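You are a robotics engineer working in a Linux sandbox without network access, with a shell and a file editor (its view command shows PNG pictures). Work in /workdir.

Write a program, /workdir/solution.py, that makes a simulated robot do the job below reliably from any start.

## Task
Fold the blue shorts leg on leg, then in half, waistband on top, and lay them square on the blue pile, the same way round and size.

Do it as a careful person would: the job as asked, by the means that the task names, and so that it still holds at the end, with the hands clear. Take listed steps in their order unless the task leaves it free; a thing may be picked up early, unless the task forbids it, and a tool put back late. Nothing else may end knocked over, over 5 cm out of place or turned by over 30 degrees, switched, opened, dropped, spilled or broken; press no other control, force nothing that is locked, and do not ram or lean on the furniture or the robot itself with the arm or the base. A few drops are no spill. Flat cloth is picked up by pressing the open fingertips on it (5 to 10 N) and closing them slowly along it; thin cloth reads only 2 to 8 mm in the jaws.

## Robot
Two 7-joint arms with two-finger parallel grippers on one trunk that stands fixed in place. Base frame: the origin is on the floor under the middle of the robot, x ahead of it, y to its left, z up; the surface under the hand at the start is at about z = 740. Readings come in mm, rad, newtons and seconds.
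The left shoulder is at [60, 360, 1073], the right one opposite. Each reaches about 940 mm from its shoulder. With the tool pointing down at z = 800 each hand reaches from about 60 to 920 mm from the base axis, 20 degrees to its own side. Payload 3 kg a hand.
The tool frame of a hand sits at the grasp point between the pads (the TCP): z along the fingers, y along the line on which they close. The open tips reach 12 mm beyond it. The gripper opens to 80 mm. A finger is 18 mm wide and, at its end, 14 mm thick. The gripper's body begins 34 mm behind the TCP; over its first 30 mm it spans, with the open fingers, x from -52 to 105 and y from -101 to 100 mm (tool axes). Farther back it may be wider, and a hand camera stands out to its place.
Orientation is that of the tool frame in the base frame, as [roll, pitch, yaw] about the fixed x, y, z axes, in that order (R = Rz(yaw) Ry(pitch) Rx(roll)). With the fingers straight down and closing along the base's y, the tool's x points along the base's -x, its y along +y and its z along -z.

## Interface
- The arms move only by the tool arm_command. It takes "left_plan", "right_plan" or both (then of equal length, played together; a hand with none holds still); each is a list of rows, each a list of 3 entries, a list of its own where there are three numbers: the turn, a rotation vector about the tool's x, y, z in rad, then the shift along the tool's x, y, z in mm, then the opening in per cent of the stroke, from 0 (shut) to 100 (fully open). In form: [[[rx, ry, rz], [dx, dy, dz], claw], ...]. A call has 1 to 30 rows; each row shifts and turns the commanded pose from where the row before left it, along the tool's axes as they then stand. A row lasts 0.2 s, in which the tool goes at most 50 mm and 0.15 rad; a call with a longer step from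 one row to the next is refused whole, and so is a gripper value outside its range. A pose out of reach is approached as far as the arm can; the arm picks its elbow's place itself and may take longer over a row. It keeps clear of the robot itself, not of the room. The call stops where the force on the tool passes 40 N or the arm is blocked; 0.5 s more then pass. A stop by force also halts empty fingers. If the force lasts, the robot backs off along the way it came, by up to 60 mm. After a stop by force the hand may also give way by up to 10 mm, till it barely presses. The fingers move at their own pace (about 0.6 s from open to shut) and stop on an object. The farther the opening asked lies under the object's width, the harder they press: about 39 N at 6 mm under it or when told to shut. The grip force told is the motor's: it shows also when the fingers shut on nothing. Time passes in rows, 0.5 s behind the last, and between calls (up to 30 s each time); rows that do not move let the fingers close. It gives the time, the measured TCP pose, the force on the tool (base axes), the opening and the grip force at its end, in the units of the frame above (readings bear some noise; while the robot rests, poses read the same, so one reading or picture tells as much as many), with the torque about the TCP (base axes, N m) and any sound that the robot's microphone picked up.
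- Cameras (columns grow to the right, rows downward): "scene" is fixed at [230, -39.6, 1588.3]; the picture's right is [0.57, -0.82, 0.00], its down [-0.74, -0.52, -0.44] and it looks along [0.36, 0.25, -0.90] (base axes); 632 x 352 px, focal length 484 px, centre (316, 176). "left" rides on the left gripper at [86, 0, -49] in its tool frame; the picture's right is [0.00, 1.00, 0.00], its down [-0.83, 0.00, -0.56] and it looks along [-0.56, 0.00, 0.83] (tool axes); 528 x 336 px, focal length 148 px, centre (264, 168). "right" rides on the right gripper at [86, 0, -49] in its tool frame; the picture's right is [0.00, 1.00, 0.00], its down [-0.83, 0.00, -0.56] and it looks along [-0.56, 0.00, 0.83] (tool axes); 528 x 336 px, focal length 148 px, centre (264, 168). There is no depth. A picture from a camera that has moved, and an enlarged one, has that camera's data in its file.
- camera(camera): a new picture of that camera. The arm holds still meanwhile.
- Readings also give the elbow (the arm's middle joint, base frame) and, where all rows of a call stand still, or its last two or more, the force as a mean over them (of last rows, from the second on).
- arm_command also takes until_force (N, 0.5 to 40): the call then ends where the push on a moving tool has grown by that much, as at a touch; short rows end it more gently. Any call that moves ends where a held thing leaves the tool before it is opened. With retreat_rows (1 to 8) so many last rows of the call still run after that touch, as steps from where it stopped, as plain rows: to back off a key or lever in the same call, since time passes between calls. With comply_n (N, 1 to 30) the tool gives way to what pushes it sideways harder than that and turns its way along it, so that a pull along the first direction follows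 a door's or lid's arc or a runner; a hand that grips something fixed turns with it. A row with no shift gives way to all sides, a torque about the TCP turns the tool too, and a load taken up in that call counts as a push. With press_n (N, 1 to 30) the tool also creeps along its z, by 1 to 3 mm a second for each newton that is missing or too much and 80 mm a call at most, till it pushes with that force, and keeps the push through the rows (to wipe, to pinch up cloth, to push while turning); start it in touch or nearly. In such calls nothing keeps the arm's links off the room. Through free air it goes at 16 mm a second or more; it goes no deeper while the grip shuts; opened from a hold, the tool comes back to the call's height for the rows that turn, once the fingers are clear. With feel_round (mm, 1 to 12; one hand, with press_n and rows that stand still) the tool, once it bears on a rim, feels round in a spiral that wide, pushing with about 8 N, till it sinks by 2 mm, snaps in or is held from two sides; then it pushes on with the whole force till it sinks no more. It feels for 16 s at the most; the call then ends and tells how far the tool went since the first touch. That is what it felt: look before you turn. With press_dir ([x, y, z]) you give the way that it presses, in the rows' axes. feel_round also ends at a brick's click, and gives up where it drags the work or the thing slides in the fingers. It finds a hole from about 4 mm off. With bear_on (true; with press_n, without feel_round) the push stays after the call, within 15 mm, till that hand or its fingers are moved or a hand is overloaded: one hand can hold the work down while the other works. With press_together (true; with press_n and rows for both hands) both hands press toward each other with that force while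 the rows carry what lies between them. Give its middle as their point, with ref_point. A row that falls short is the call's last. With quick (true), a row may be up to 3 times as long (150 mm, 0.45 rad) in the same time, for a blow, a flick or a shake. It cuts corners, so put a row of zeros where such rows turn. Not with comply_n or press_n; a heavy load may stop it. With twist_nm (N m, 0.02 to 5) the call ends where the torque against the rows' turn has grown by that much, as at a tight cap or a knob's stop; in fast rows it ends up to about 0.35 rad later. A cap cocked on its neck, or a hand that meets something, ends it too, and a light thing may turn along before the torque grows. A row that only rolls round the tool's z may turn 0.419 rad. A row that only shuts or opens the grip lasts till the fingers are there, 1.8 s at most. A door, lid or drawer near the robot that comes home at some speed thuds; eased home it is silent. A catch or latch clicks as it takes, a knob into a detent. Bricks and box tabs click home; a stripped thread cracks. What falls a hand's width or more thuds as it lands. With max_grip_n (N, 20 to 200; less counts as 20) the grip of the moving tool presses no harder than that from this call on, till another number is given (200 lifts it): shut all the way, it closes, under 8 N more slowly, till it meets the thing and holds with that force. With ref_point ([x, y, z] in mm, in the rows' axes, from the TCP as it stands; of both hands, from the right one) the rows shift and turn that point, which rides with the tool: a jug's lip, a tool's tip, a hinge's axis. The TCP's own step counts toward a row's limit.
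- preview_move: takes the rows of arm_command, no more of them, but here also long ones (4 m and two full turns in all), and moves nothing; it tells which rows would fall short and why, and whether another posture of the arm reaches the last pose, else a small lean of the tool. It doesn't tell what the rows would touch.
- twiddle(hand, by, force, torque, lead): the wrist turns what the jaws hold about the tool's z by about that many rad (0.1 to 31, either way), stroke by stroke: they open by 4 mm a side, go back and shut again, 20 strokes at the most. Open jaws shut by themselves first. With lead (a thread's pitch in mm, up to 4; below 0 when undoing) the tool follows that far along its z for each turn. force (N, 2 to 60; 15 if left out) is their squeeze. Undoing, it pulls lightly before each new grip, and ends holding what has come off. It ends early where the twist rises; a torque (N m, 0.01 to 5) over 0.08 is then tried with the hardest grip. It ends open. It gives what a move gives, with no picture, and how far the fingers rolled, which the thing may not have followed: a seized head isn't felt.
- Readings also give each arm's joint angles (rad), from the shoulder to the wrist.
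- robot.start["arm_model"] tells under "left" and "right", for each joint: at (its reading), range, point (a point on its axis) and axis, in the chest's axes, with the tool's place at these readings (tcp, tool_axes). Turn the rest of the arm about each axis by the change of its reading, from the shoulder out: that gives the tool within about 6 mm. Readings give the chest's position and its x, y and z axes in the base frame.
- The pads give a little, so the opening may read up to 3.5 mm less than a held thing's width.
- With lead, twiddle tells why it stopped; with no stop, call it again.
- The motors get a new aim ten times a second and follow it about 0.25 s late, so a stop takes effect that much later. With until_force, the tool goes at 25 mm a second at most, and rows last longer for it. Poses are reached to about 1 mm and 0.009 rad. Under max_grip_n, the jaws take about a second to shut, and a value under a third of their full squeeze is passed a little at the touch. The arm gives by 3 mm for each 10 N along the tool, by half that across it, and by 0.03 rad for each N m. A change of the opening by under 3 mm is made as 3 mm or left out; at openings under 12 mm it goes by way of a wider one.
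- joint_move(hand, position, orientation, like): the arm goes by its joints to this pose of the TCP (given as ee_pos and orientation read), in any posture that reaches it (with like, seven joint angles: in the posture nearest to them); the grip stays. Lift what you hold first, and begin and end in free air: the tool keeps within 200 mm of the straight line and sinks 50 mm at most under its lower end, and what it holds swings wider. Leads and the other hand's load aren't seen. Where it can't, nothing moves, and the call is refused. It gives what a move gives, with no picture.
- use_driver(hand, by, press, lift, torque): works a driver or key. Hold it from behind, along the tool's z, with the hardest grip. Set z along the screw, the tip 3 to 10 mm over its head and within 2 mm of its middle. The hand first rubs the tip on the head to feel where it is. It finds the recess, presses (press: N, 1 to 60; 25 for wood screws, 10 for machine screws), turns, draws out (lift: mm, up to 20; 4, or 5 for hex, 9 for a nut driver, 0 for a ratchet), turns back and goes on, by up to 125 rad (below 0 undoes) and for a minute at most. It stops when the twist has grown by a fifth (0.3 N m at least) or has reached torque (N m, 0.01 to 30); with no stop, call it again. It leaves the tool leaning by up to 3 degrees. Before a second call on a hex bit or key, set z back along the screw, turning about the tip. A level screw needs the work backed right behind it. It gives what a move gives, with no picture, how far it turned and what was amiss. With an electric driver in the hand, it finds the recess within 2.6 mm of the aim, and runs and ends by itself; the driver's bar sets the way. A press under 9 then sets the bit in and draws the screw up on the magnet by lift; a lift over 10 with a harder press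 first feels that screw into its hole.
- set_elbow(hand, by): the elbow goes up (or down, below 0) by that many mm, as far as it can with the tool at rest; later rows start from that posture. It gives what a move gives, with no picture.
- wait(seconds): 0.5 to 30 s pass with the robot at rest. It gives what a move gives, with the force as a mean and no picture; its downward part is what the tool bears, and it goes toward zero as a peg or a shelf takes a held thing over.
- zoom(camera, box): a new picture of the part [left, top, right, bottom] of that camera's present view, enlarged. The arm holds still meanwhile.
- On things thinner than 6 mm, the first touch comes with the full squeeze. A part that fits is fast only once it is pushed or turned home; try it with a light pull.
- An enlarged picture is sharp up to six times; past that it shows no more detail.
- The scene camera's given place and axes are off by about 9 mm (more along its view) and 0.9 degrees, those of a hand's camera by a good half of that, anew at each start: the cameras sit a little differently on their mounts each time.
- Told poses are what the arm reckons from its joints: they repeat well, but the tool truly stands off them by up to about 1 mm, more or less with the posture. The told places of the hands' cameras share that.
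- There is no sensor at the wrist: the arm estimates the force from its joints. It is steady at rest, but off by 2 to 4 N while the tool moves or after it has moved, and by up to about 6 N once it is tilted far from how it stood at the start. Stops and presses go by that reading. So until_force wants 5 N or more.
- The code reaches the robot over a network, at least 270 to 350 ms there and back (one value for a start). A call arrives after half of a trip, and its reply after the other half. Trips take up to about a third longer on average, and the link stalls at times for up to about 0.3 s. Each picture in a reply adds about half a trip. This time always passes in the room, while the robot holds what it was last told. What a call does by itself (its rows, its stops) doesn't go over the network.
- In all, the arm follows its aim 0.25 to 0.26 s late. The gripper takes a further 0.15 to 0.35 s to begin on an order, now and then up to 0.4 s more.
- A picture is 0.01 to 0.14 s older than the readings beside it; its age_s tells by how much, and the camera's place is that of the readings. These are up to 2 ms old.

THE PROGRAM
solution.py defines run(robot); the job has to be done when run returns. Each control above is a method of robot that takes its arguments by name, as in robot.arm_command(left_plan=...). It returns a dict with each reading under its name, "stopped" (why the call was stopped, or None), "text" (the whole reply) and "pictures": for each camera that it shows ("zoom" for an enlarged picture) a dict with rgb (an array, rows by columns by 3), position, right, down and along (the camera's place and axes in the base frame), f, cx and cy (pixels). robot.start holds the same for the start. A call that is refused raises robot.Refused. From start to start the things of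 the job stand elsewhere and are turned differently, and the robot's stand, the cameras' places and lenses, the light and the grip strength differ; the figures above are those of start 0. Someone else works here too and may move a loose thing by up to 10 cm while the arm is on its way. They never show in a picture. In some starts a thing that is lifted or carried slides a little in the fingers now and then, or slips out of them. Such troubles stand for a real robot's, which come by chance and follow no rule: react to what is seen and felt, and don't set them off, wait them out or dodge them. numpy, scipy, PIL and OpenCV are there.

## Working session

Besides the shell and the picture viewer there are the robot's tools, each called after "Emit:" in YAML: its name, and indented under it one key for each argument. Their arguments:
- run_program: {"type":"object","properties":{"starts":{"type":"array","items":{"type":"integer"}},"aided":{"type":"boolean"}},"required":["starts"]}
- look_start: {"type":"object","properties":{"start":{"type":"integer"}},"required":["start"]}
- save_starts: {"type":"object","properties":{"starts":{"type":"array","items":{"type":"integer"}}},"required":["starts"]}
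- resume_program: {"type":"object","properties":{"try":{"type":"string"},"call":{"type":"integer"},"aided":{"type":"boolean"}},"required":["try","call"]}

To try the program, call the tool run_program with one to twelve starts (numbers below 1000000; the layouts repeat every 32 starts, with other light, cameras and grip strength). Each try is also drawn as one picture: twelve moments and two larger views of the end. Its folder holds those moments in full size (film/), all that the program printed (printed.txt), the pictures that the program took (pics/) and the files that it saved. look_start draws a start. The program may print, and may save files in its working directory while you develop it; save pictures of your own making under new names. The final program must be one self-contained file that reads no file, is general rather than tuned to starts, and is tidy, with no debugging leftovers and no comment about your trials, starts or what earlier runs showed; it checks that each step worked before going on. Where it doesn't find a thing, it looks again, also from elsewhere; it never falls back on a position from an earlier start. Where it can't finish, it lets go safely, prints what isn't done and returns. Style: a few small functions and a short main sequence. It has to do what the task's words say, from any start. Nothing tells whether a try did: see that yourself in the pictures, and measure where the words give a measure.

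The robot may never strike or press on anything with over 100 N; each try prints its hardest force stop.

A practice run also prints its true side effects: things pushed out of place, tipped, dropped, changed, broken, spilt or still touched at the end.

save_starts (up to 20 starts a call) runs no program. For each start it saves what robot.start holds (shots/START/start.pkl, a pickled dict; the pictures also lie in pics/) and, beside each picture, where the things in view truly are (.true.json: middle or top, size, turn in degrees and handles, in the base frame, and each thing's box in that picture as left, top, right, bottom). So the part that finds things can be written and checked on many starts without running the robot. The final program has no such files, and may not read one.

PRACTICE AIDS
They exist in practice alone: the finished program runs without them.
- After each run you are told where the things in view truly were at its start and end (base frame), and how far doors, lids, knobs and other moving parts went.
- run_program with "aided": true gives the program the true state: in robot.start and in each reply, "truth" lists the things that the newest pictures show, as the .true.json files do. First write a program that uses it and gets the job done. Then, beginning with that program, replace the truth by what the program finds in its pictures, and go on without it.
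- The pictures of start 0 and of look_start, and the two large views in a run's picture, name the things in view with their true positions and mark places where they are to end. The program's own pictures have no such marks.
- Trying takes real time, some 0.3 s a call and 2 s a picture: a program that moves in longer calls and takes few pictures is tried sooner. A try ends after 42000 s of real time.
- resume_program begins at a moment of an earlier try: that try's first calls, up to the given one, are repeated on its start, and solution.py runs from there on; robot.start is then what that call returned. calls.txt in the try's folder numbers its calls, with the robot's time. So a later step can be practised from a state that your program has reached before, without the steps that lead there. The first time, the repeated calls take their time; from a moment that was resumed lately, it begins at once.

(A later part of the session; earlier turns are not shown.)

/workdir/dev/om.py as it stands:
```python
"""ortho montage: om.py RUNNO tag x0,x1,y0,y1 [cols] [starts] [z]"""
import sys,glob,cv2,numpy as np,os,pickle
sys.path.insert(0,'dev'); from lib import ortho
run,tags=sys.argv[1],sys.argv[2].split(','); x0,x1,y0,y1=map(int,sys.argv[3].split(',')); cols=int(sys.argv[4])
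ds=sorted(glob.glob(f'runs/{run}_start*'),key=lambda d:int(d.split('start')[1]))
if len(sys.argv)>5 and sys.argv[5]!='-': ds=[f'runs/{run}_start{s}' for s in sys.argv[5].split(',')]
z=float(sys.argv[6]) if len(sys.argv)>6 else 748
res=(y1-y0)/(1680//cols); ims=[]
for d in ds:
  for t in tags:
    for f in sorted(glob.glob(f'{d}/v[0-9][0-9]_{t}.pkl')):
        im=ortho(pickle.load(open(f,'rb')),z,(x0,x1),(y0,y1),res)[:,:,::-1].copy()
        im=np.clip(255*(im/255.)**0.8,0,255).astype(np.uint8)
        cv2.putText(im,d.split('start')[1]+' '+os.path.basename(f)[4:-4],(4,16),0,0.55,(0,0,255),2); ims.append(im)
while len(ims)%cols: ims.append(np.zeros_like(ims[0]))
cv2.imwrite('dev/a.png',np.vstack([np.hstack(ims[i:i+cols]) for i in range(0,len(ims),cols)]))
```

Emit:
run_program:
  starts: [3,35,67,14,46,17,22,26,21,6,30,16]
  aided: true

```text
start 3: the program ran to its end; ended at 184 s after 80 calls; force stops 0; side effects: none; picture: runs/019_start3/film.png
truly, at the start (base frame, mm): blue shorts middle [578.0, 70.0, 743.0], its own corners (two of the hem, then the upper outer ends) [[340.0, 387.0, 746.0], [340.0, -247.0, 746.0], [820.0, -128.0, 747.0], [819.0, 265.0, 751.0]], the middle of its top edge [820.0, 70.0, 742.0], 100% lying open; folded blue shorts middle [664.0, -464.0, 764.0], turned -114.0 degrees; folded blue shorts middle [672.0, -449.0, 748.0], turned -116.0 degrees
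truly, at the end (base frame, mm): blue shorts middle [641.0, -396.0, 777.0], its own corners (two of the hem, then the upper outer ends) [[630.0, -599.0, 774.0], [655.0, -591.0, 776.0], [756.0, -479.0, 774.0], [748.0, -499.0, 785.0]], the middle of its top edge [815.0, -324.0, 760.0], 31% lying open; folded blue shorts middle [671.0, -465.0, 764.0], turned -118.0 degrees; folded blue shorts middle [682.0, -448.0, 748.0], turned -120.0 degrees
Not done: the shorts do not lie square on the pile (out by 35 mm)

start 35: the program ran to its end; ended at 181 s after 78 calls; force stops 0; side effects: none; picture: runs/019_start35/film.png
truly, at the start (base frame, mm): blue shorts middle [578.0, 70.0, 743.0], its own corners (two of the hem, then the upper outer ends) [[340.0, 387.0, 746.0], [340.0, -247.0, 746.0], [820.0, -128.0, 747.0], [819.0, 265.0, 751.0]], the middle of its top edge [820.0, 70.0, 742.0], 100% lying open; folded blue shorts middle [664.0, -464.0, 764.0], turned -114.0 degrees; folded blue shorts middle [672.0, -449.0, 748.0], turned -116.0 degrees
truly, at the end (base frame, mm): blue shorts middle [643.0, -395.0, 778.0], its own corners (two of the hem, then the upper outer ends) [[636.0, -586.0, 773.0], [651.0, -588.0, 779.0], [756.0, -485.0, 774.0], [748.0, -504.0, 785.0]], the middle of its top edge [818.0, -332.0, 756.0], 31% lying open; folded blue shorts middle [670.0, -465.0, 764.0], turned -117.0 degrees; folded blue shorts middle [680.0, -448.0, 748.0], turned -119.0 degrees
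Not done: the shorts do not lie square on the pile (out by 36 mm)

start 67: the program ran to its end; ended at 180 s after 82 calls; force stops 0; side effects: none; picture: runs/019_start67/film.png
truly, at the start (base frame, mm): blue shorts middle [578.0, 70.0, 743.0], its own corners (two of the hem, then the upper outer ends) [[340.0, 387.0, 746.0], [340.0, -247.0, 746.0], [820.0, -128.0, 747.0], [819.0, 265.0, 751.0]], the middle of its top edge [820.0, 70.0, 742.0], 100% lying open; folded blue shorts middle [664.0, -465.0, 764.0], turned -114.0 degrees; folded blue shorts middle [672.0, -449.0, 748.0], turned -116.0 degrees
truly, at the end (base frame, mm): blue shorts middle [625.0, -381.0, 775.0], its own corners (two of the hem, then the upper outer ends) [[648.0, -528.0, 773.0], [674.0, -569.0, 777.0], [761.0, -432.0, 775.0], [743.0, -464.0, 789.0]], the middle of its top edge [776.0, -277.0, 762.0], 30% lying open; folded blue shorts middle [664.0, -465.0, 764.0], turned -114.0 degrees; folded blue shorts middle [672.0, -449.0, 748.0], turned -116.0 degrees
Not done: the shorts do not lie square on the pile (out by 47 mm)

start 14: the program ran to its end; ended at 179 s after 80 calls; force stops 0; side effects: none; picture: runs/019_start14/film.png
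truly, at the start (base frame, mm): blue shorts middle [568.0, 120.0, 743.0], its own corners (two of the hem, then the upper outer ends) [[301.0, 413.0, 746.0], [361.0, -218.0, 746.0], [827.0, -54.0, 747.0], [790.0, 336.0, 751.0]], the middle of its top edge [809.0, 143.0, 742.0], 100% lying open; folded blue shorts middle [635.0, -478.0, 764.0], turned -110.0 degrees; folded blue shorts middle [640.0, -465.0, 748.0], turned -112.0 degrees
truly, at the end (base frame, mm): blue shorts middle [612.0, -417.0, 780.0], its own corners (two of the hem, then the upper outer ends) [[637.0, -551.0, 773.0], [668.0, -601.0, 776.0], [744.0, -473.0, 774.0], [729.0, -502.0, 782.0]], the middle of its top edge [765.0, -319.0, 759.0], 31% lying open; folded blue shorts middle [636.0, -478.0, 764.0], turned -110.0 degrees; folded blue shorts middle [640.0, -465.0, 748.0], turned -112.0 degrees
Not done: the shorts do not lie square on the pile (out by 36 mm)

start 46: the program ran to its end; ended at 196 s after 80 calls; force stops 0; side effects: none; picture: runs/019_start46/film.png
truly, at the start (base frame, mm): blue shorts middle [568.0, 120.0, 743.0], its own corners (two of the hem, then the upper outer ends) [[301.0, 413.0, 746.0], [361.0, -218.0, 746.0], [827.0, -54.0, 747.0], [790.0, 336.0, 751.0]], the middle of its top edge [809.0, 143.0, 742.0], 100% lying open; folded blue shorts middle [635.0, -478.0, 764.0], turned -110.0 degrees; folded blue shorts middle [640.0, -465.0, 748.0], turned -112.0 degrees
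truly, at the end (base frame, mm): blue shorts middle [626.0, -423.0, 783.0], its own corners (two of the hem, then the upper outer ends) [[638.0, -545.0, 773.0], [659.0, -622.0, 773.0], [761.0, -507.0, 775.0], [762.0, -509.0, 798.0]], the middle of its top edge [792.0, -334.0, 748.0], 30% lying open; folded blue shorts middle [635.0, -478.0, 764.0], turned -110.0 degrees; folded blue shorts middle [640.0, -465.0, 748.0], turned -112.0 degrees
Not done: the shorts do not lie square on the pile (out by 28 mm)

start 17: the program ran to its end; ended at 153 s after 68 calls; force stops 0; side effects: none; picture: runs/019_start17/film.png
truly, at the start (base frame, mm): blue shorts middle [556.0, 107.0, 743.0], its own corners (two of the hem, then the upper outer ends) [[314.0, 421.0, 746.0], [323.0, -213.0, 746.0], [800.0, -88.0, 747.0], [794.0, 305.0, 751.0]], the middle of its top edge [798.0, 111.0, 742.0], 100% lying open; folded blue shorts middle [638.0, -506.0, 764.0], turned -86.0 degrees; folded blue shorts middle [631.0, -506.0, 748.0], turned -88.0 degrees
truly, at the end (base frame, mm): blue shorts middle [617.0, -476.0, 782.0], its own corners (two of the hem, then the upper outer ends) [[674.0, -651.0, 773.0], [695.0, -651.0, 780.0], [771.0, -514.0, 774.0], [772.0, -528.0, 790.0]], the middle of its top edge [762.0, -337.0, 793.0], 32% lying open; folded blue shorts middle [638.0, -506.0, 764.0], turned -86.0 degrees; folded blue shorts middle [631.0, -506.0, 748.0], turned -88.0 degrees
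The shorts are folded and lie on the pile.

start 22: the program ran to its end; ended at 160 s after 69 calls; force stops 0; side effects: none; picture: runs/019_start22/film.png
truly, at the start (base frame, mm): blue shorts middle [578.0, 70.0, 743.0], its own corners (two of the hem, then the upper outer ends) [[340.0, 387.0, 746.0], [340.0, -247.0, 746.0], [820.0, -128.0, 747.0], [819.0, 265.0, 751.0]], the middle of its top edge [820.0, 70.0, 742.0], 100% lying open; folded blue shorts middle [616.0, -512.0, 764.0], turned -86.0 degrees; folded blue shorts middle [608.0, -511.0, 748.0], turned -89.0 degrees
truly, at the end (base frame, mm): blue shorts middle [587.0, -476.0, 783.0], its own corners (two of the hem, then the upper outer ends) [[662.0, -613.0, 774.0], [689.0, -632.0, 780.0], [730.0, -499.0, 774.0], [737.0, -527.0, 788.0]], the middle of its top edge [712.0, -335.0, 778.0], 30% lying open; folded blue shorts middle [616.0, -512.0, 764.0], turned -86.0 degrees; folded blue shorts middle [608.0, -511.0, 748.0], turned -89.0 degrees
The shorts are folded and lie on the pile.

start 26: the program ran to its end; ended at 174 s after 80 calls; force stops 0; side effects: none; picture: runs/019_start26/film.png
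truly, at the start (base frame, mm): blue shorts middle [551.0, 101.0, 743.0], its own corners (two of the hem, then the upper outer ends) [[316.0, 421.0, 747.0], [310.0, -213.0, 746.0], [790.0, -99.0, 747.0], [794.0, 293.0, 751.0]], the middle of its top edge [793.0, 99.0, 742.0], 100% lying open; folded blue shorts middle [646.0, -454.0, 764.0], turned -93.0 degrees
truly, at the end (base frame, mm): blue shorts middle [625.0, -427.0, 781.0], its own corners (two of the hem, then the upper outer ends) [[672.0, -600.0, 774.0], [690.0, -605.0, 781.0], [774.0, -466.0, 774.0], [775.0, -495.0, 779.0]], the middle of its top edge [780.0, -305.0, 786.0], 32% lying open; folded blue shorts middle [646.0, -454.0, 764.0], turned -94.0 degrees; folded blue shorts middle [637.0, -450.0, 748.0], turned -96.0 degrees
The shorts are folded and lie on the pile.

start 21: the program ran to its end; ended at 145 s after 66 calls; force stops 0; side effects: none; picture: runs/019_start21/film.png
truly, at the start (base frame, mm): blue shorts middle [570.0, 161.0, 743.0], its own corners (two of the hem, then the upper outer ends) [[350.0, 491.0, 746.0], [316.0, -143.0, 746.0], [800.0, -50.0, 747.0], [821.0, 343.0, 751.0]], the middle of its top edge [812.0, 148.0, 742.0], 100% lying open; folded blue shorts middle [546.0, -412.0, 764.0], turned -105.0 degrees
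truly, at the end (base frame, mm): blue shorts middle [535.0, -392.0, 782.0], its own corners (two of the hem, then the upper outer ends) [[543.0, -533.0, 773.0], [542.0, -585.0, 765.0], [649.0, -486.0, 774.0], [649.0, -500.0, 791.0]], the middle of its top edge [714.0, -318.0, 789.0], 30% lying open; folded blue shorts middle [546.0, -412.0, 764.0], turned -105.0 degrees; folded blue shorts middle [546.0, -401.0, 748.0], turned -107.0 degrees
The shorts are folded and lie on the pile.

start 6: the program ran to its end; ended at 151 s after 66 calls; force stops 0; side effects: none; picture: runs/019_start6/film.png
truly, at the start (base frame, mm): blue shorts middle [528.0, 170.0, 743.0], its own corners (two of the hem, then the upper outer ends) [[290.0, 487.0, 746.0], [290.0, -147.0, 746.0], [770.0, -28.0, 747.0], [769.0, 365.0, 751.0]], the middle of its top edge [770.0, 170.0, 742.0], 100% lying open; folded blue shorts middle [443.0, -354.0, 764.0], turned -89.0 degrees; folded blue shorts middle [435.0, -357.0, 748.0], turned -91.0 degrees
truly, at the end (base frame, mm): blue shorts middle [426.0, -343.0, 781.0], its own corners (two of the hem, then the upper outer ends) [[473.0, -520.0, 750.0], [487.0, -531.0, 770.0], [575.0, -375.0, 774.0], [571.0, -401.0, 787.0]], the middle of its top edge [570.0, -209.0, 796.0], 31% lying open; folded blue shorts middle [443.0, -354.0, 764.0], turned -89.0 degrees; folded blue shorts middle [435.0, -357.0, 748.0], turned -91.0 degrees
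Not done: the shorts do not lie square on the pile (out by 28 mm)

start 30: the program ran to its end; ended at 139 s after 66 calls; force stops 0; side effects: none; picture: runs/019_start30/film.png
truly, at the start (base frame, mm): blue shorts middle [528.0, 170.0, 743.0], its own corners (two of the hem, then the upper outer ends) [[290.0, 487.0, 746.0], [290.0, -147.0, 746.0], [770.0, -28.0, 747.0], [769.0, 365.0, 751.0]], the middle of its top edge [770.0, 170.0, 742.0], 100% lying open; folded blue shorts middle [534.0, -373.0, 764.0], turned -109.0 degrees; folded blue shorts middle [537.0, -360.0, 748.0], turned -111.0 degrees
truly, at the end (base frame, mm): blue shorts middle [525.0, -347.0, 782.0], its own corners (two of the hem, then the upper outer ends) [[517.0, -504.0, 773.0], [540.0, -544.0, 781.0], [647.0, -423.0, 774.0], [646.0, -451.0, 789.0]], the middle of its top edge [702.0, -265.0, 790.0], 31% lying open; folded blue shorts middle [534.0, -373.0, 764.0], turned -109.0 degrees; folded blue shorts middle [537.0, -360.0, 748.0], turned -111.0 degrees
The shorts are folded and lie on the pile.

start 16: the program ran to its end; ended at 145 s after 64 calls; force stops 0; side effects: none; picture: runs/019_start16/film.png
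truly, at the start (base frame, mm): blue shorts middle [559.0, 220.0, 743.0], its own corners (two of the hem, then the upper outer ends) [[344.0, 553.0, 746.0], [300.0, -79.0, 747.0], [786.0, 6.0, 747.0], [813.0, 397.0, 751.0]], the middle of its top edge [800.0, 203.0, 742.0], 100% lying open; folded blue shorts middle [522.0, -339.0, 764.0], turned -88.0 degrees; folded blue shorts middle [514.0, -340.0, 748.0], turned -90.0 degrees
truly, at the end (base frame, mm): blue shorts middle [506.0, -318.0, 782.0], its own corners (two of the hem, then the upper outer ends) [[550.0, -480.0, 773.0], [577.0, -490.0, 778.0], [656.0, -371.0, 775.0], [651.0, -369.0, 799.0]], the middle of its top edge [655.0, -188.0, 794.0], 30% lying open; folded blue shorts middle [522.0, -339.0, 764.0], turned -88.0 degrees; folded blue shorts middle [514.0, -340.0, 748.0], turned -90.0 degrees
The shorts are folded and lie on the pile.
```

```bash
cd /workdir; python3 dev/st.py 019; python3 dev/rm.py 019 6
```

```text
3 FORWAR=250 EXPO=0.5 | hem 6.1 3.4 n1 lag -61.2 dH [22,-31] dW [0,-12,15] W (-0.75,331) 66 6 [32,127] [141,346] TUG 195.1 181.0 TUG 208.5 179.7 END [[164,-143],[182,-124]] [217,24] [192,189,763] top 792 END [[162,-143],[180,-125]] [223,20] [209,186,761] top 791 END [[160,-142],[180,-125]] [225,19] [215,185,760] top 79 SAID Not done: the shorts do not lie square on the pile (out
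6 FORWAR=265 EXPO=0.5 | hem 3.2 3.5 n1 lag -60.2 dH [22,-28] dW [-1,-12,15] W (-1.25,329) 0 0.0 [45,117] [310,112] END [[165,-172],[178,-183]] [268,-27] [264,139,796] top 815 SAID Not done: the shorts do not lie square on the pile (out
14 FORWAR=250 EXPO=0.85 | hem 3.8 3.6 n1 lag -61.5 dH [25,-17] dW [0,-5,18] W (0.75,315) 58 6 [49,119] [180,325] TUG 201.3 183.2 TUG 205.7 182.0 END [[162,-73],[210,-109]] [235,38] [195,192,761] top 805 END [[162,-73],[209,-109]] [235,37] [199,190,759] top 805 END [[162,-73],[209,-109]] [235,37] [201,189,759] top 804 SAID Not done: the shorts do not lie square on the pile (out
16 FORWAR=265 EXPO=0.5 | hem 4.5 4.2 n1 lag -58.3 dH [28,-8] dW [0,3,23] W (-1.0,306) 0 0.0 [45,116] [310,112] END [[163,-147],[190,-157]] [271,-40] [273,143,794] top 813
17 FORWAR=275 EXPO=0.5 | hem 6.5 5.0 n1 lag -61.1 dH [21,-17] dW [6,3,18] W (-1.0,318) 36 6 [52,124] [270,276] END [[167,-152],[188,-153]] [270,-20] [270,157,793] top 813
21 FORWAR=275 EXPO=0.5 | hem 5.6 3.6 n1 lag -60.1 dH [18,-3] dW [-2,0,22] W (1.0,299) 22 6 [55,116] [301,214] END [[165,-123],[177,-174]] [254,-50] [273,129,789] top 816
22 FORWAR=250 EXPO=0.85 | hem 4.5 4.2 n1 lag -61.2 dH [24,-19] dW [0,-6,19] W (-0.25,309) 34 6 [51,119] [253,250] END [[175,-108],[201,-128]] [249,3] [239,167,778] top 821
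26 FORWAR=275 EXPO=0.85 | hem 4.5 4.5 n1 lag -60.3 dH [14,-13] dW [1,-4,18] W (-0.75,312) 36 6 [57,117] [271,274] TUG 256.1 168.9 TUG 258.1 166.9 END [[174,-149],[192,-153]] [266,-8] [254,161,789] top 817 END [[174,-149],[192,-153]] [266,-8] [258,157,787] top 814 END [[174,-149],[192,-153]] [266,-9] [261,152,786] top 812
30 FORWAR=250 EXPO=0.85 | hem 5.1 5.5 n1 lag -61.8 dH [21,-13] dW [0,-2,21] W (-1.0,312) 8 2.4 [50,117] [293,147] END [[164,-134],[199,-164]] [260,-14] [259,153,790] top 82
35 FORWAR=275 EXPO=0.5 | hem 3.6 3.4 n1 lag -62.0 dH [30,-14] dW [0,-9,18] W (-1.75,313) 68 6 [33,129] [144,375] TUG 202.8 178.9 TUG 212.5 175.2 END [[164,-127],[178,-122]] [221,19] [199,186,761] top 796 END [[163,-127],[177,-122]] [226,16] [214,182,756] top 795 END [[162,-127],[177,-123]] [229,15] [221,180,756] top 795 SAID Not done: the shorts do not lie square on the pile (out
46 FORWAR=275 EXPO=0.5 | hem 7.3 6.5 n1 lag -60.9 dH [15,83] dW [1,14,21] W (-1.5,322) 60 6 [50,121] [187,353] TUG 236.0 185.7 TUG 242.4 177.1 END [[163,-66],[210,-130]] [264,14] [228,194,754] top 83 END [[163,-66],[209,-131]] [265,13] [233,185,749] top 829 END [[163,-66],[209,-131]] [265,13] [234,186,748] top 828 SAID Not done: the shorts do not lie square on the pile (out
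67 FORWAR=250 EXPO=0.85 | hem 3.9 3.8 n1 lag -65.0 dH [24,-22] dW [-1,-12,18] W (-2.25,330) 66 6 [32,127] [139,347] END [[146,-69],[187,-96]] [209,65] [158,212,762] top 794 SAID Not done: the shorts do not lie square on the pile (out
```

View /workdir/dev/a.png

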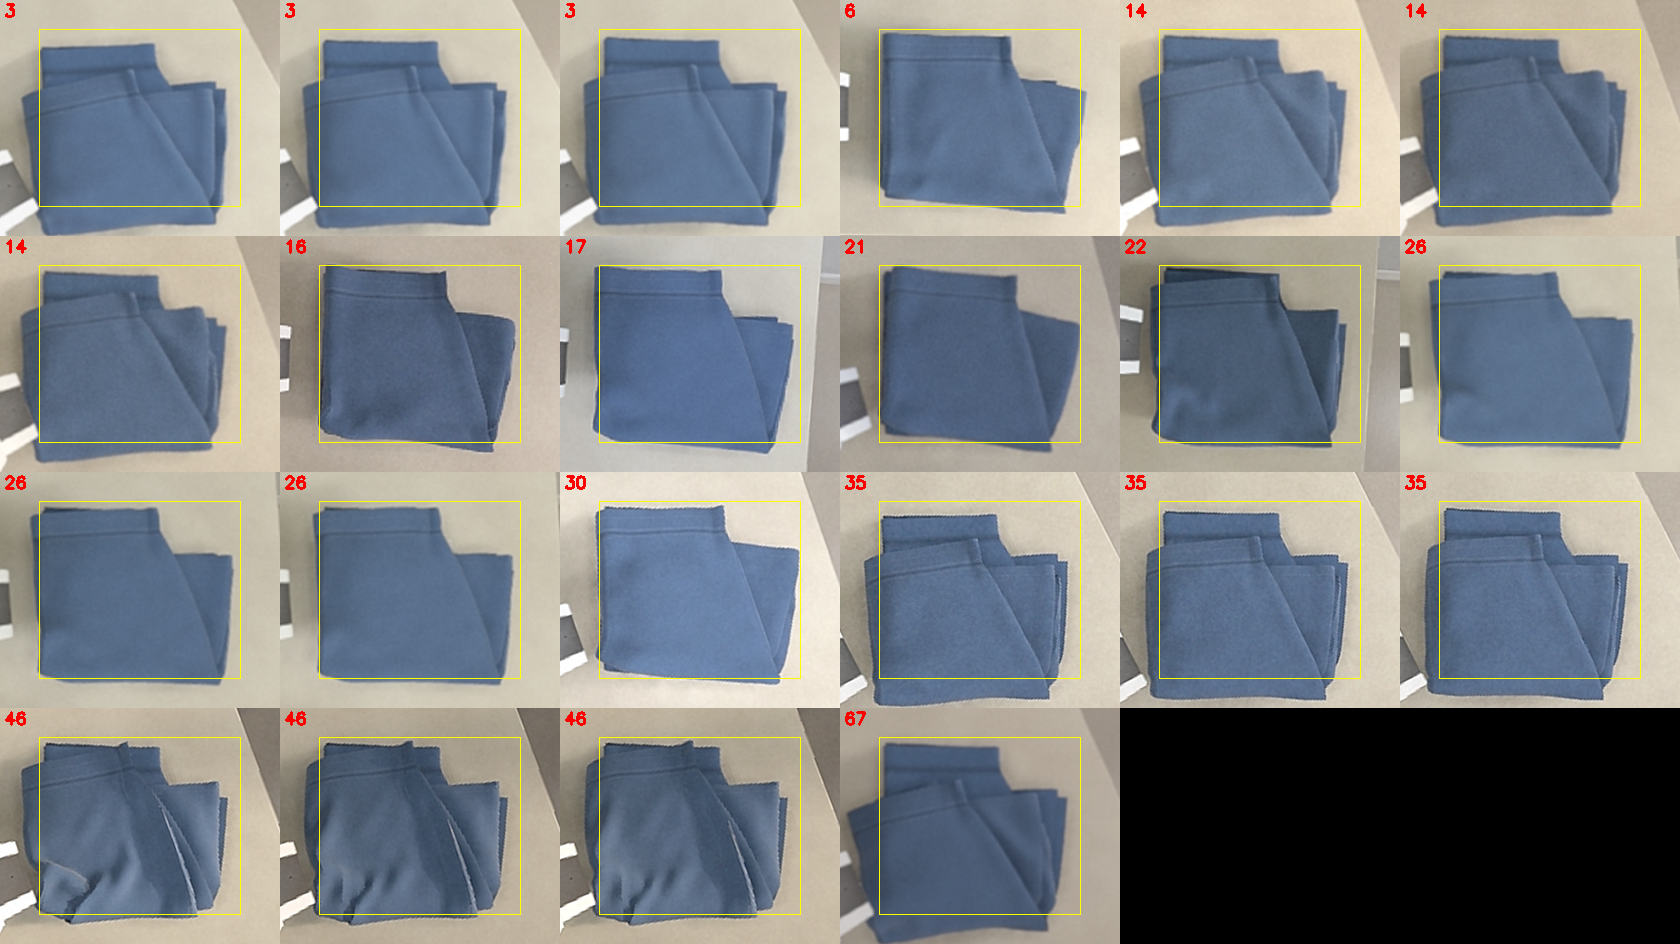

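```bash
cd /workdir; python3 dev/om.py 019 strip-r 260,860,-260,200 6; cp dev/a.png dev/b.png; python3 dev/om.py 019 fold-l 240,560,-260,260 4; cat runs/019_start46/log.txt | cut -c1-220 | sed -n 1,100p
```

```text
KEY 46
VARIANT {'FORWARD': 275, 'EXPO': 0.5}
    1 survey  | [572, 300, 1076] F[-1, 0, 2] w0.0 | [573, -251, 1074] F[0, -1, 1] w0.0 
    4 survey  | [594, 531, 985] F[0, 0, -1] w0.0 | [568, -21, 1010] F[0, -2, 0] w0.0 
    7 survey  | [569, 232, 979] F[-1, 0, 1] w0.0 | [642, -391, 1051] F[0, -2, 0] w0.0 
    10 survey  | [569, 290, 1081] F[0, 1, -1] w0.0 | [567, -40, 1080] F[1, -1, -1] w0.0 
SURVEY o[329, 98] yaw 6.5 size [481, 634] o[510, -437] yaw -20.25 size [281, 323] [-1, 0, 4] [0, 0, 2]
    13 square  | [569, 290, 1081] F[0, 1, -1] w0.0 | [569, -40, 1081] F[0, -2, 0] w0.0 
    16 square  | [530, 368, 812] F[0, -1, -1] w48.3 | [577, -135, 813] F[0, -2, 0] w48.3 
    17 square  | [531, 369, 761] F[-1, 1, -1] w48.3 | [579, -135, 761] F[1, -1, 1] w48.3 
    18 square {'press_n': 5} | [513, 362, 755] F[1, -2, 5] w48.1 | [514, -161, 755] F[2, 2, 5] w48.1 
    19 square  | [513, 363, 822] F[-1, -1, -2] w48.3 | [514, -162, 822] F[1, -1, -1] w48.3 
    20 square  | [528, 267, 1083] F[-2, 0, 0] w0.0 | [528, -62, 1081] F[0, -2, 0] w0.0 
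SQUARE o[301, 102] yaw 1.25 size [469, 628] ([[-3, 318, 743], [-2, -316, 744], [471, -198, 745], [474, 197, 750], [472, 1, 742]], 757.0)
    23 fold  | [686, 348, 886] F[1, -1, 0] w40.0 | [422, 25, 903] F[1, -1, 0] w34.0 
    24 fold  | [748, 290, 824] F[0, 1, -2] w40.0 | [327, 385, 824] F[1, -1, 1] w49.9 
    25 fold  | [743, 288, 764] F[-1, 0, -2] w40.0 | [323, 383, 766] F[1, -1, 0] w49.9 
    26 fold {'press_n': 9} | [751, 272, 758] F[0, 3, 9] w5.8 | [340, 368, 757] F[2, 1, 10] w7.3 
PINCH {'left': 5.8, 'right': 7.3}
    27 fold  | [756, 81, 894] F[0, 2, -3] w5.7 | [347, 68, 986] F[1, -1, 0] w6.5 
    28 fold  | [759, -51, 768] F[-2, 1, 0] w5.8 | [350, -138, 771] F[0, -2, 1] w6.5 
    29 fold  | [728, -51, 847] F[0, 0, -1] w39.8 | [351, -138, 771] F[-1, -2, 1] w6.5 
    30 fold  | [628, 208, 951] F[-3, 0, -2] w0.0 | [351, -138, 771] F[0, 0, 0] w6.5 
    31 fold  | [388, 170, 994] F[2, 0, 0] w0.0 | [350, -138, 771] F[0, -1, 1] w6.5 
LAG -60.9
    33 fold  | [388, 171, 994] F[2, 1, 0] w0.0 | [351, -151, 851] F[0, -1, 0] w40.5 
    34 fold  | [388, 171, 994] F[1, 2, 0] w0.0 | [365, -96, 872] F[1, -1, 1] w0.0 
FOLDED 1096.1 ([[27, -214, 768], [0, -309, 744], [472, -202, 745], [473, -171, 768], [483, -6, 748]], 779.0)
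    35 smooth  | [335, 47, 802] F[2, -1, -1] w40.0 | [351, -100, 806] F[0, -1, 1] w63.6 
    36 smooth  | [336, 48, 760] F[-1, -1, -1] w40.0 | [364, -216, 806] F[0, -1, 0] w63.6 
    37 smooth  | [336, 48, 804] F[0, -2, 0] w40.0 | [363, -215, 852] F[1, -1, 0] w63.6 
    38 smooth  | [337, 48, 905] F[1, 1, -2] w40.0 | [364, -216, 952] F[0, 0, 0] w63.6 
    39 smooth  | [438, 80, 802] F[0, 0, -2] w40.0 | [479, -49, 806] F[1, -1, 1] w63.6 
    40 smooth  | [439, 80, 761] F[0, 0, 2] w40.0 | [521, -186, 806] F[0, -1, 0] w63.6 
    41 smooth  | [439, 80, 805] F[0, -1, -2] w40.0 | [521, -186, 851] F[0, -1, 1] w63.6 
    42 smooth  | [439, 79, 905] F[-2, -2, -2] w40.0 | [522, -186, 951] F[1, -1, 0] w63.6 
    43 smooth  | [638, 85, 800] F[-1, 0, -4] w40.0 | [693, -40, 807] F[0, -2, 1] w63.6 
    44 smooth  | [639, 84, 761] F[0, -1, -2] w39.9 | [724, -108, 805] F[0, -2, 1] w63.6 
    45 smooth  | [639, 84, 805] F[-1, -2, -4] w40.0 | [723, -109, 850] F[2, -2, -1] w63.6 
    46 smooth  | [639, 84, 926] F[1, -1, 0] w0.0 | [724, -108, 971] F[0, -1, 1] w0.0 
    47 pile  | [639, 84, 925] F[0, 0, -1] w0.0 | [643, -368, 1050] F[-1, -3, 0] w0.0 
    49 pile  | [640, 84, 925] F[0, 0, -1] w0.0 | [635, -358, 910] F[0, -3, 0] w0.0 
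PILE o[508, -427] yaw -20.25 size [270, 304] rim 762.1 ([2, -4], -20.0, [635.0, -478.0, 764.0])
    51 strip  | [538, 115, 1081] F[1, 0, 0] w0.0 | [538, -215, 1082] F[0, -1, 1] w0.0 
STRIP o[313, -43] yaw -1.5 size [461, 322] ([[16, -226, 757], [1, -309, 743], [473, -201, 744], [474, -187, 765], [482, -6, 751]], 770.0) [[-161, 146], [-120, 151], [-112, 156], [-31, 159]]
    54 carry  | [521, 72, 828] F[-1, -1, -2] w80.0 | [503, -148, 827] F[0, -2, 1] w80.0 
    55 carry  | [524, 77, 767] F[-2, 0, -2] w80.0 | [503, -148, 768] F[0, -1, 1] w80.0 
    56 carry {'press_n': 10} | [524, 72, 758] F[-1, -2, 12] w8.4 | [504, -147, 757] F[2, -2, 10] w7.3 
PINCH {'left': 8.4, 'right': 7.3}
PLAN 60 6 [50, 121] [187, 353]
    57 carry  | [525, 73, 1053] F[-1, 0, -4] w7.9 | [502, -151, 1054] F[1, -1, -2] w7.0 
    58 carry  | [806, -159, 1063] F[0, -1, -5] w7.6 | [939, -338, 1061] F[1, 0, 1] w6.5 
    59 carry  | [599, -331, 807] F[0, 0, -1] w7.3 | [490, -526, 801] F[4, 1, 2] w7.0 
    60 carry  | [560, -315, 896] F[-2, -2, -2] w48.3 | [450, -511, 885] F[0, -2, 1] w48.3 
    61 carry  | [560, -315, 895] F[-2, -2, -2] w48.3 | [450, -511, 885] F[0, -2, 1] w48.3 
    62 carry  | [560, -316, 986] F[-1, -2, -2] w48.3 | [450, -510, 975] F[0, -1, 0] w48.3 
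LAID 2602.2
    63 stack  | [448, 200, 1000] F[-1, -2, -1] w0.0 | [450, -510, 975] F[2, -2, 0] w48.3 
    64 stack  | [448, 200, 1000] F[-1, 0, 0] w0.0 | [635, -355, 1050] F[0, -2, -1] w0.0 
PILE o[501, -410] yaw -18.75 size [282, 333] rim 770.1 ([8, -21], -20.0, [635.0, -478.0, 764.0])
OVER far,left [-1, 34] near,right [19, -4] ([[163, -66, 773], [210, -130, 773], [264, 14, 776], [264, 20, 800], [228, 194, 754]], 830.0)
TUG 236.0 185.7
    66 stack  | [448, 200, 1000] F[0, 0, 0] w0.0 | [762, -380, 865] F[1, -1, 1] w0.0 
    67 stack  | [448, 200, 1000] F[-1, 0, 0] w0.0 | [761, -379, 796] F[1, -1, 0] w0.0 
    68 stack {'press_n': 5} | [448, 200, 1000] F[-1, -1, -1] w0.0 | [787, -427, 788] F[2, -1, 2] w0.0 
    69 stack  | [448, 200, 1000] F[-1, 0, 0] w0.0 | [786, -428, 869] F[0, -1, 2] w0.0 
    70 stack  | [448, 200, 1000] F[-1, 0, 1] w0.0 | [635, -357, 1050] F[0, -2, 0] w0.0 
PILE o[502, -410] yaw -19.75 size [280, 328] rim 770.1 ([8, -19], -20.0, [635.0, -478.0, 764.0])
OVER far,left [2, 28] near,right [22, -4] ([[163, -66, 773], [209, -131, 773], [265, 13, 775], [266, 12, 797], [233, 185, 749]], 829.0)
TUG 242.4 177.1
    72 stack  | [448, 200, 1000] F[-1, 0, 1] w0.0 | [768, -383, 866] F[0, -1, 0] w0.0 
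    73 stack  | [448, 200, 1000] F[0, 0, 1] w0.0 | [768, -383, 796] F[1, -2, 1] w0.0 
    74 stack {'press_n': 5} | [448, 200, 1000] F[0, 0, 1] w0.0 | [789, -419, 789] F[1, 0, 2] w0.0 
    75 stack  | [448, 200, 1000] F[-1, 0, 0] w0.0 | [790, -419, 869] F[1, -2, 1] w0.0 
    76 stack  | [448, 200, 1000] F[-1, 0, 0] w0.0 | [634, -357, 1050] F[0, -2, 0] w0.0 
PILE o[502, -410] yaw -19.75 size [280, 328] rim 770.1 ([8, -19], -20.0, [635.0, -478.0, 764.0])
OVER far,left [3, 28] near,right [21, -4] ([[163, -66, 773], [209, -131, 773], [265, 13, 775], [266, 11, 798], [234, 186, 748]], 828.0)
SAID Not done: the shorts do not lie square on the pile (out by 28 mm)
    78 start  | [448, 200, 1000] F[-1, 0, 0] w48.3 | [634, -357, 1050] F[0, -2, 0] w48.1 
END 2938.2 195.9
```

View /workdir/dev/b.png

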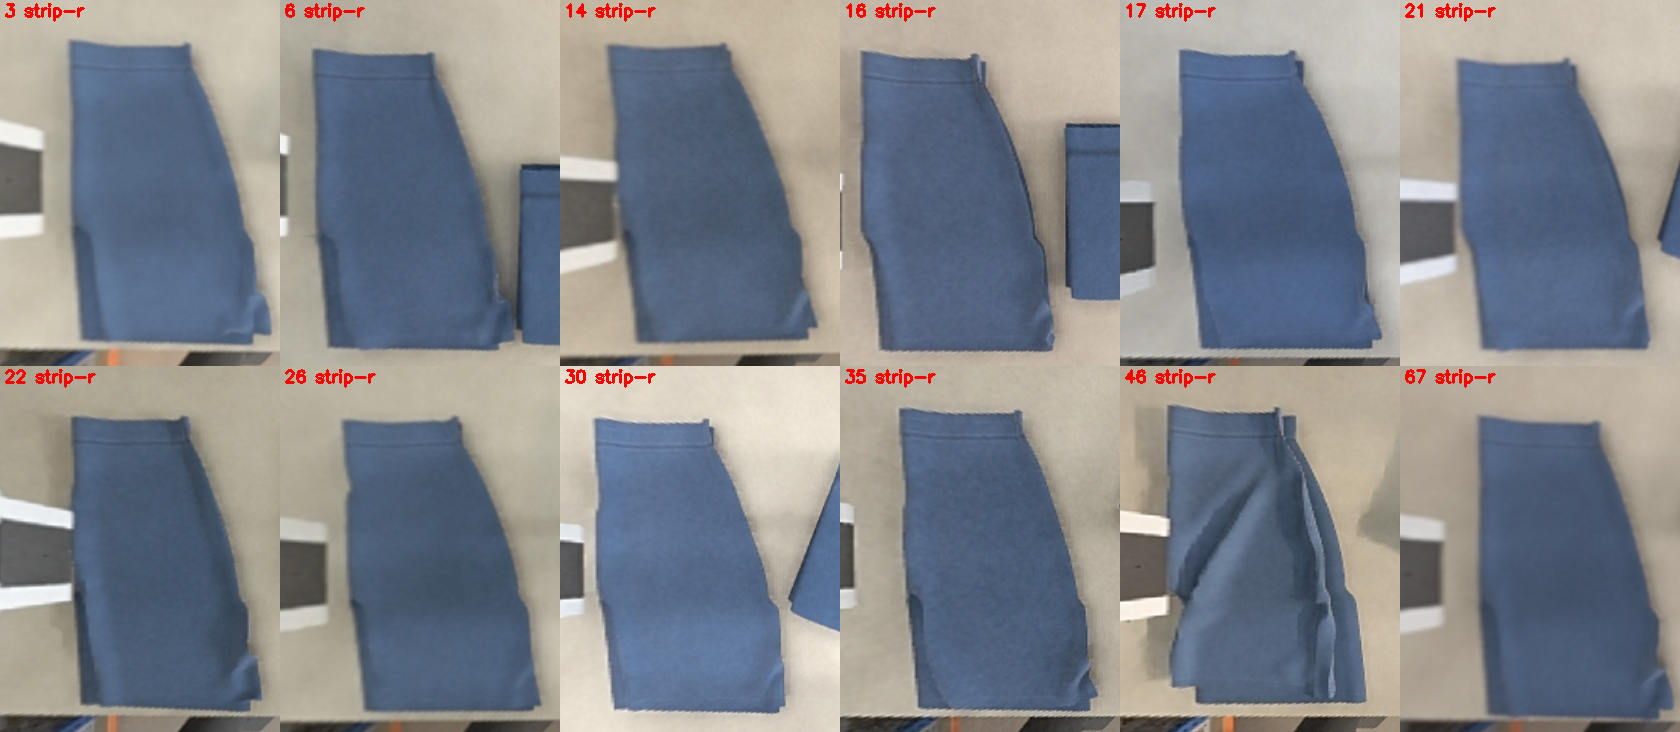

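View /workdir/dev/a.png

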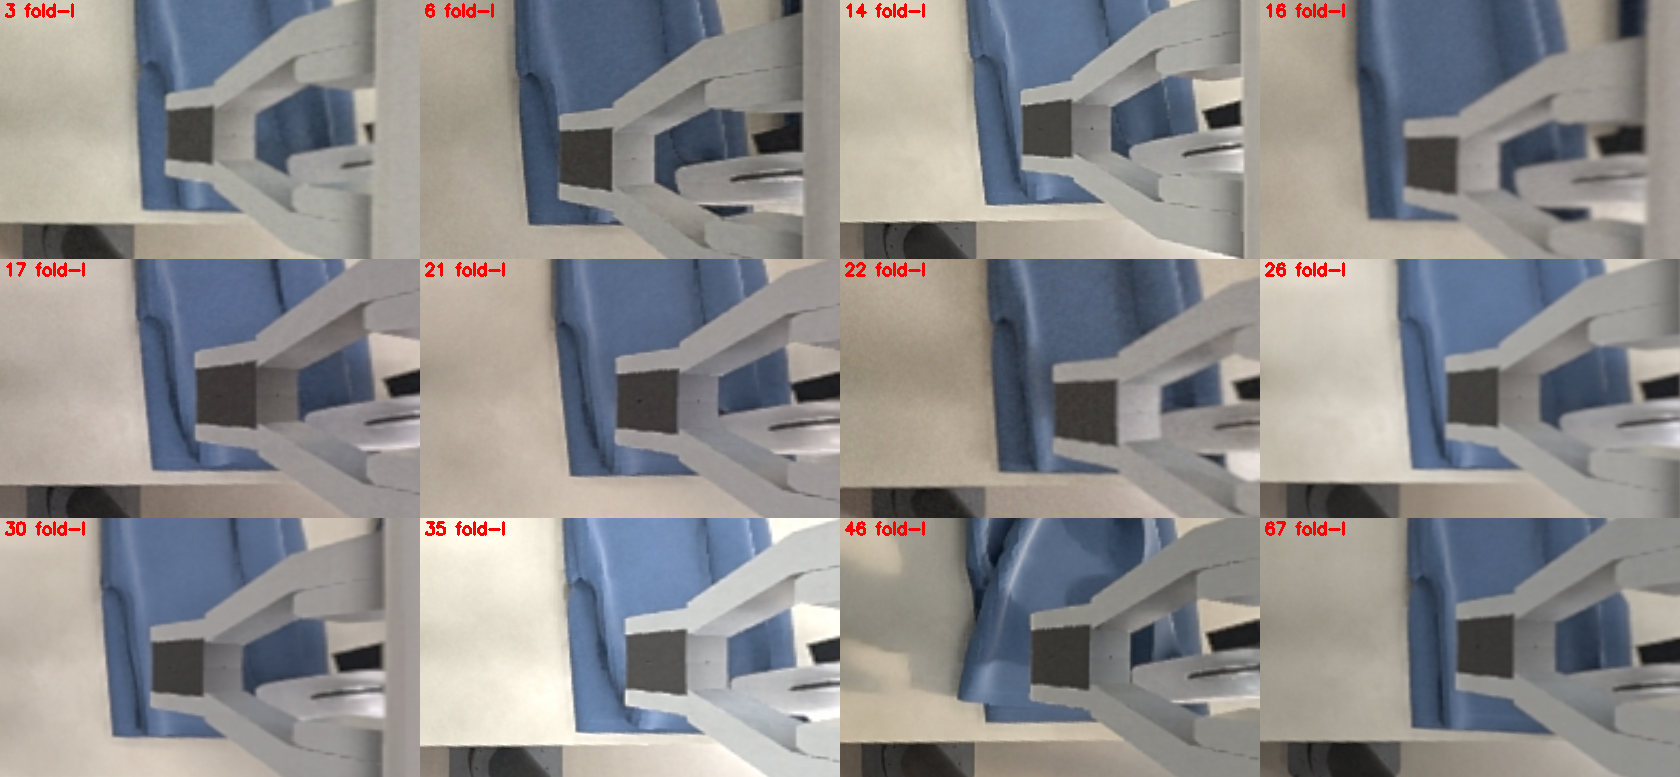

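```bash
cd /workdir; python3 dev/st.py 016 | cut -c1-230; python3 dev/st.py 017 | cut -c1-230; grep -h FOLDED runs/019_start*/log.txt | cut -c1-120; for s in 46 21 3; do grep smooth runs/019_start$s/joints.txt | cut -c1-150| head -4; done; ls runs/019_start46; grep -c joint_move runs/019_start*/calls.txt
```

```text
0 SKEW=0 LAST_S=360 | hem 3.2 2.9 n2 lag dH [11,-15] dW [-12,8,21] W (2.0,307) END [[171,-128],[211,-127]] [278,-39] [280,137,797] top 815
2 SKEW=-3 LAST_S=360 HEM_OP=62 HEM_IN=16 | hem 4.2 4.3 n1 lag dH [21,-8] dW [-2,23,22] W (-2.25,318) END [[159,-131],[207,-152]] [269,-44] [275,149,785] top 812
6 SKEW=-6 LAST_S=360 | hem 3.5 2.6 n1 lag dH [13,23] dW [2,14,27] W (-0.5,296) END [[141,-128],[178,-165]] [271,-27] [272,151,793] top 812
9 SKEW=0 LAST_S=360 HEM_OP=62 HEM_IN=16 | hem 6.6 2.9 n1 lag dH [15,-26] dW [-7,-1,27] W (1.0,321) END [[185,-151],[207,-143]] [269,-16] [264,144,795] top 812
10 SKEW=-3 LAST_S=360 RELEAS | hem 3.9 3.6 n1 lag dH [12,-22] dW [-7,-3,30] W (-1.0,325) END [[158,-140],[190,-156]] [268,-1] [257,149,791] top 808
14 SKEW=0 LAST_S=415 HEM_OP=62 HEM_IN=16 | hem 5.2 4.9 n1 lag dH [14,-1] dW [0,6,22] W (-0.25,310) END [[200,-116],[225,-119]] [260,-2] [234,179,778] top 82 SAID Not done: the shorts do not lie square on the pile (out
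15 SKEW=-6 LAST_S=360 HEM_OP=62 HEM_IN=16 RELEAS | hem 4.2 3.8 n1 lag dH [13,-7] dW [-5,9,26] W (0.0,316) END [[172,-148],[177,-165]] [263,20] [234,189,754] top 819
16 SKEW=0 LAST_S=415 | hem 3.4 3.1 n1 lag dH [28,-6] dW [3,1,21] W (-1.5,318) END [[171,-132],[215,-139]] [272,-31] [274,147,794] top 811
19 SKEW=-3 LAST_S=415 HEM_OP=62 HEM_IN=16 | hem 4.2 4.0 n1 lag dH [15,-19] dW [0,0,21] W (0.5,316) END [[204,-126],[226,-109]] [257,15] [231,185,768] top 82
20 SKEW=-6 LAST_S=415 | hem 3.4 3.4 n1 lag dH [22,-12] dW [0,6,22] W (0.25,309) END [[145,-149],[199,-162]] [257,-20] [258,159,788] top 825
26 SKEW=-3 LAST_S=415 RELEAS | hem 3.5 3.2 n1 lag dH [19,-16] dW [-2,-10,17] W (1.0,309) END [[202,-137],[211,-131]] [274,7] [255,160,786] top 816
30 SKEW=-6 LAST_S=415 HEM_OP=62 HEM_IN=16 RELEAS | hem 3.5 3.5 n1 lag dH [22,-17] dW [3,-7,21] W (1.25,310) END [[179,-154],[203,-146]] [249,1] [241,160,783] top 81
3 OVER=10 SHARE=1 FORWAR=250 | hem 4.8 5.0 n1 lag dH [12,-18] dW [-1,-12,17] W (-0.25,318) 66 10 [32,139] [141,346] END [[147,-117],[164,-110]] [208,30] [191,194,758] top 793 SAID Not done: the shorts do not lie square on the pile
13 OVER=10 SHARE=0.4 FORWAR=232 | hem 4.6 4.6 n1 lag dH [19,-6] dW [3,5,20] W (-0.25,310) 20 10 [59,116] [263,192] END [[166,-158],[188,-158]] [247,-22] [253,144,789] top 829 SAID Not done: the shorts do not lie square on the pile
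14 OVER=6 SHARE=1 FORWAR=250 | hem 8.5 7.5 n1 lag dH [13,93] dW [-8,15,20] W (-3.0,327) 58 6 [52,124] [180,325] END [[161,-75],[183,-149]] [258,-8] [232,184,763] top 83 SAID Not done: the shorts do not lie square on the pile (out
15 OVER=10 SHARE=1 FORWAR=250 | hem 3.8 3.2 n1 lag dH [18,-20] dW [1,-6,20] W (-1.25,330) 14 7.0 [73,118] [289,174] END [[180,-170],[191,-170]] [273,-7] [267,155,788] top 817
17 OVER=6 SHARE=0.4 FORWAR=232 | hem 3.6 3.6 n1 lag dH [28,-15] dW [2,-7,20] W (-1.5,316) 34 6 [51,124] [239,245] END [[166,-148],[192,-139]] [271,28] [246,174,766] top 818
19 OVER=10 SHARE=0.4 FORWAR=250 | hem 3.1 3.1 n1 lag dH [18,-19] dW [-1,-4,20] W (1.0,315) 36 10 [58,117] [249,259] END [[173,-158],[178,-165]] [256,-12] [250,152,793] top 82
21 OVER=10 SHARE=1 FORWAR=232 | hem 3.6 3.6 n1 lag dH [26,-2] dW [-3,31,23] W (-1.25,327) SAID Not done: a move ended 133 mm short (out of reach)
22 OVER=10 SHARE=1 FORWAR=250 | hem 4.9 4.9 n1 lag dH [16,-32] dW [1,-14,15] W (0.25,329) 32 10 [71,129] [258,244] END [[183,-157],[202,-140]] [258,1] [259,160,783] top 828
25 OVER=6 SHARE=1 FORWAR=250 | hem 5.8 3.6 n1 lag dH [21,-12] dW [2,6,22] W (-0.25,310) 20 6 [67,116] [281,197] END [[200,-152],[221,-149]] [275,-31] [276,147,789] top 824
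26 OVER=6 SHARE=0.4 FORWAR=232 | hem 4.4 4.5 n1 lag dH [24,-11] dW [4,7,18] W (0.25,307) 30 6 [54,117] [248,229] END [[131,-139],[176,-157]] [251,-7] [241,164,783] top 827
28 OVER=6 SHARE=0.4 FORWAR=250 | hem 6.1 3.4 n1 lag dH [12,-18] dW [-1,-18,17] W (-0.25,322) 36 6 [55,117] [250,260] END [[188,-150],[193,-152]] [271,-10] [262,142,793] top 821
30 OVER=6 SHARE=0.4 FORWAR=250 | hem 6.2 3.5 n1 lag dH [9,-7] dW [-2,0,21] W (-1.25,314) 10 3.0 [48,117] [291,156] END [[170,-152],[188,-169]] [267,-29] [267,143,793] top 82
FOLDED 1159.5 ([[18, -226, 762], [-6, -310, 743], [474, -198, 745], [468, -171, 774], [476, -10, 758]], 790.0)
FOLDED 1271.3 ([[19, -229, 759], [-1, -315, 742], [476, -201, 745], [470, -169, 772], [479, -10, 755]], 790.0)
FOLDED 1207.5 ([[16, -231, 758], [-3, -312, 743], [468, -205, 745], [469, -175, 771], [479, -14, 754]], 787.0)
FOLDED 1180.3 ([[25, -220, 760], [-5, -317, 742], [473, -199, 745], [470, -176, 773], [473, -9, 756]], 790.0)
FOLDED 1129.2 ([[19, -218, 750], [-8, -308, 743], [472, -200, 745], [465, -167, 774], [475, -13, 758]], 783.0)
FOLDED 1111.4 ([[14, -232, 758], [0, -313, 744], [476, -199, 745], [471, -176, 772], [479, -12, 757]], 786.0)
FOLDED 1130.1 ([[15, -228, 760], [-8, -308, 743], [473, -199, 745], [467, -169, 777], [475, -14, 760]], 788.0)
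FOLDED 1137.9 ([[18, -226, 765], [-1, -313, 743], [476, -200, 745], [472, -171, 776], [479, -12, 758]], 786.0)
FOLDED 1182.0 ([[19, -228, 766], [-3, -309, 743], [476, -198, 745], [471, -177, 775], [478, -14, 761]], 792.0)
FOLDED 1096.1 ([[27, -214, 768], [0, -309, 744], [472, -202, 745], [473, -171, 768], [483, -6, 748]], 779.0)
FOLDED 1123.9 ([[19, -226, 760], [-5, -312, 743], [472, -199, 745], [467, -182, 774], [473, -16, 762]], 788.0)
FOLDED 1286.5 ([[11, -225, 760], [-7, -311, 743], [472, -197, 745], [464, -175, 776], [473, -13, 760]], 790.0)
35 smooth [0.39, 0.27, 0.48, 2.73, 0.38, -0.0, -1.01][190, 266, 1357] [-0.45, 0.39, 0.94, 2.7, -0.93, 0.3, -0.32][238, -372, 1347] 
36 smooth [0.43, 0.44, 0.42, 2.69, 0.35, -0.12, -1.03][231, 246, 1327] [-0.86, 0.26, 1.02, 2.87, -0.81, 0.18, -0.72][194, -407, 1367] 
37 smooth [0.37, 0.26, 0.49, 2.73, 0.36, 0.0, -1.0][189, 269, 1359] [-1.56, 0.33, 1.76, 2.9, -0.71, 0.38, -0.79][142, -448, 1377] 
38 smooth [0.26, -0.14, 0.62, 2.75, 0.55, 0.38, -1.08][70, 307, 1395] [-1.88, 0.75, 2.16, 2.86, -0.71, 0.86, -0.75][70, -554, 1336] 
35 smooth [0.4, 0.26, 0.48, 2.73, 0.58, 0.02, -1.24][186, 266, 1359] [-0.39, 0.38, 0.91, 2.7, -0.92, 0.27, -0.24][236, -362, 1348] 
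36 smooth [0.38, 0.43, 0.49, 2.69, 0.56, -0.13, -1.27][230, 251, 1329] [-0.79, 0.21, 1.02, 2.91, -0.75, 0.14, -0.66][186, -388, 1373] 
37 smooth [0.38, 0.25, 0.5, 2.74, 0.57, 0.02, -1.23][183, 268, 1361] [-1.58, 0.36, 1.8, 2.92, -0.77, 0.39, -0.66][139, -454, 1376] 
38 smooth [0.45, -0.14, 0.42, 2.77, 0.52, 0.38, -1.13][72, 317, 1397] [-1.87, 0.78, 2.19, 2.89, -0.72, 0.87, -0.64][70, -560, 1331] 
35 smooth [0.4, 0.28, 0.47, 2.73, 0.26, -0.01, -0.9][191, 265, 1357] [-0.48, 0.36, 0.95, 2.73, -0.94, 0.27, -0.32][231, -372, 1351] 
36 smooth [0.48, 0.44, 0.38, 2.69, 0.24, -0.13, -0.9][227, 240, 1327] [-0.91, 0.24, 1.06, 2.9, -0.77, 0.17, -0.77][186, -405, 1371] 
37 smooth [0.38, 0.27, 0.48, 2.74, 0.25, -0.0, -0.88][188, 267, 1359] [-1.65, 0.35, 1.81, 2.93, -0.74, 0.39, -0.79][133, -457, 1376] 
38 smooth [0.2, -0.14, 0.73, 2.74, 0.57, 0.37, -1.06][66, 303, 1395] [-1.94, 0.78, 2.19, 2.89, -0.71, 0.88, -0.76][55, -560, 1331] 
calls.txt
film
film.png
joints.txt
log.txt
pics
piles.pkl
printed.txt
solution.py
v01_survey-l.pkl
v01_survey-l.png
v02_survey-r.pkl
v02_survey-r.png
v03_survey-l.pkl
v03_survey-l.png
v04_survey-r.pkl
v04_survey-r.png
v05_survey-l.pkl
v05_survey-l.png
v06_survey-r.pkl
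v06_survey-r.png
v07_survey-l.pkl
v07_survey-l.png
v08_survey-r.pkl
v08_survey-r.png
v09_square-l.pkl
v09_square-l.png
v10_square-r.pkl
v10_square-r.png
v11_square-l.pkl
v11_square-l.png
v12_square-r.pkl
v12_square-r.png
v13_fold-l.pkl
v13_fold-l.png
v14_pile-r.pkl
v14_pile-r.png
v15_pile-r.pkl
v15_pile-r.png
v16_strip-l.pkl
v16_strip-l.png
v17_strip-r.pkl
v17_strip-r.png
v18_stack-r.pkl
v18_stack-r.png
v19_stack-r.pkl
v19_stack-r.png
v20_stack-r.pkl
v20_stack-r.png
runs/019_start14/calls.txt:2
runs/019_start16/calls.txt:0
runs/019_start17/calls.txt:2
runs/019_start21/calls.txt:1
runs/019_start22/calls.txt:2
runs/019_start26/calls.txt:2
runs/019_start3/calls.txt:2
runs/019_start30/calls.txt:1
runs/019_start35/calls.txt:1
runs/019_start46/calls.txt:2
runs/019_start6/calls.txt:1
runs/019_start67/calls.txt:2
```

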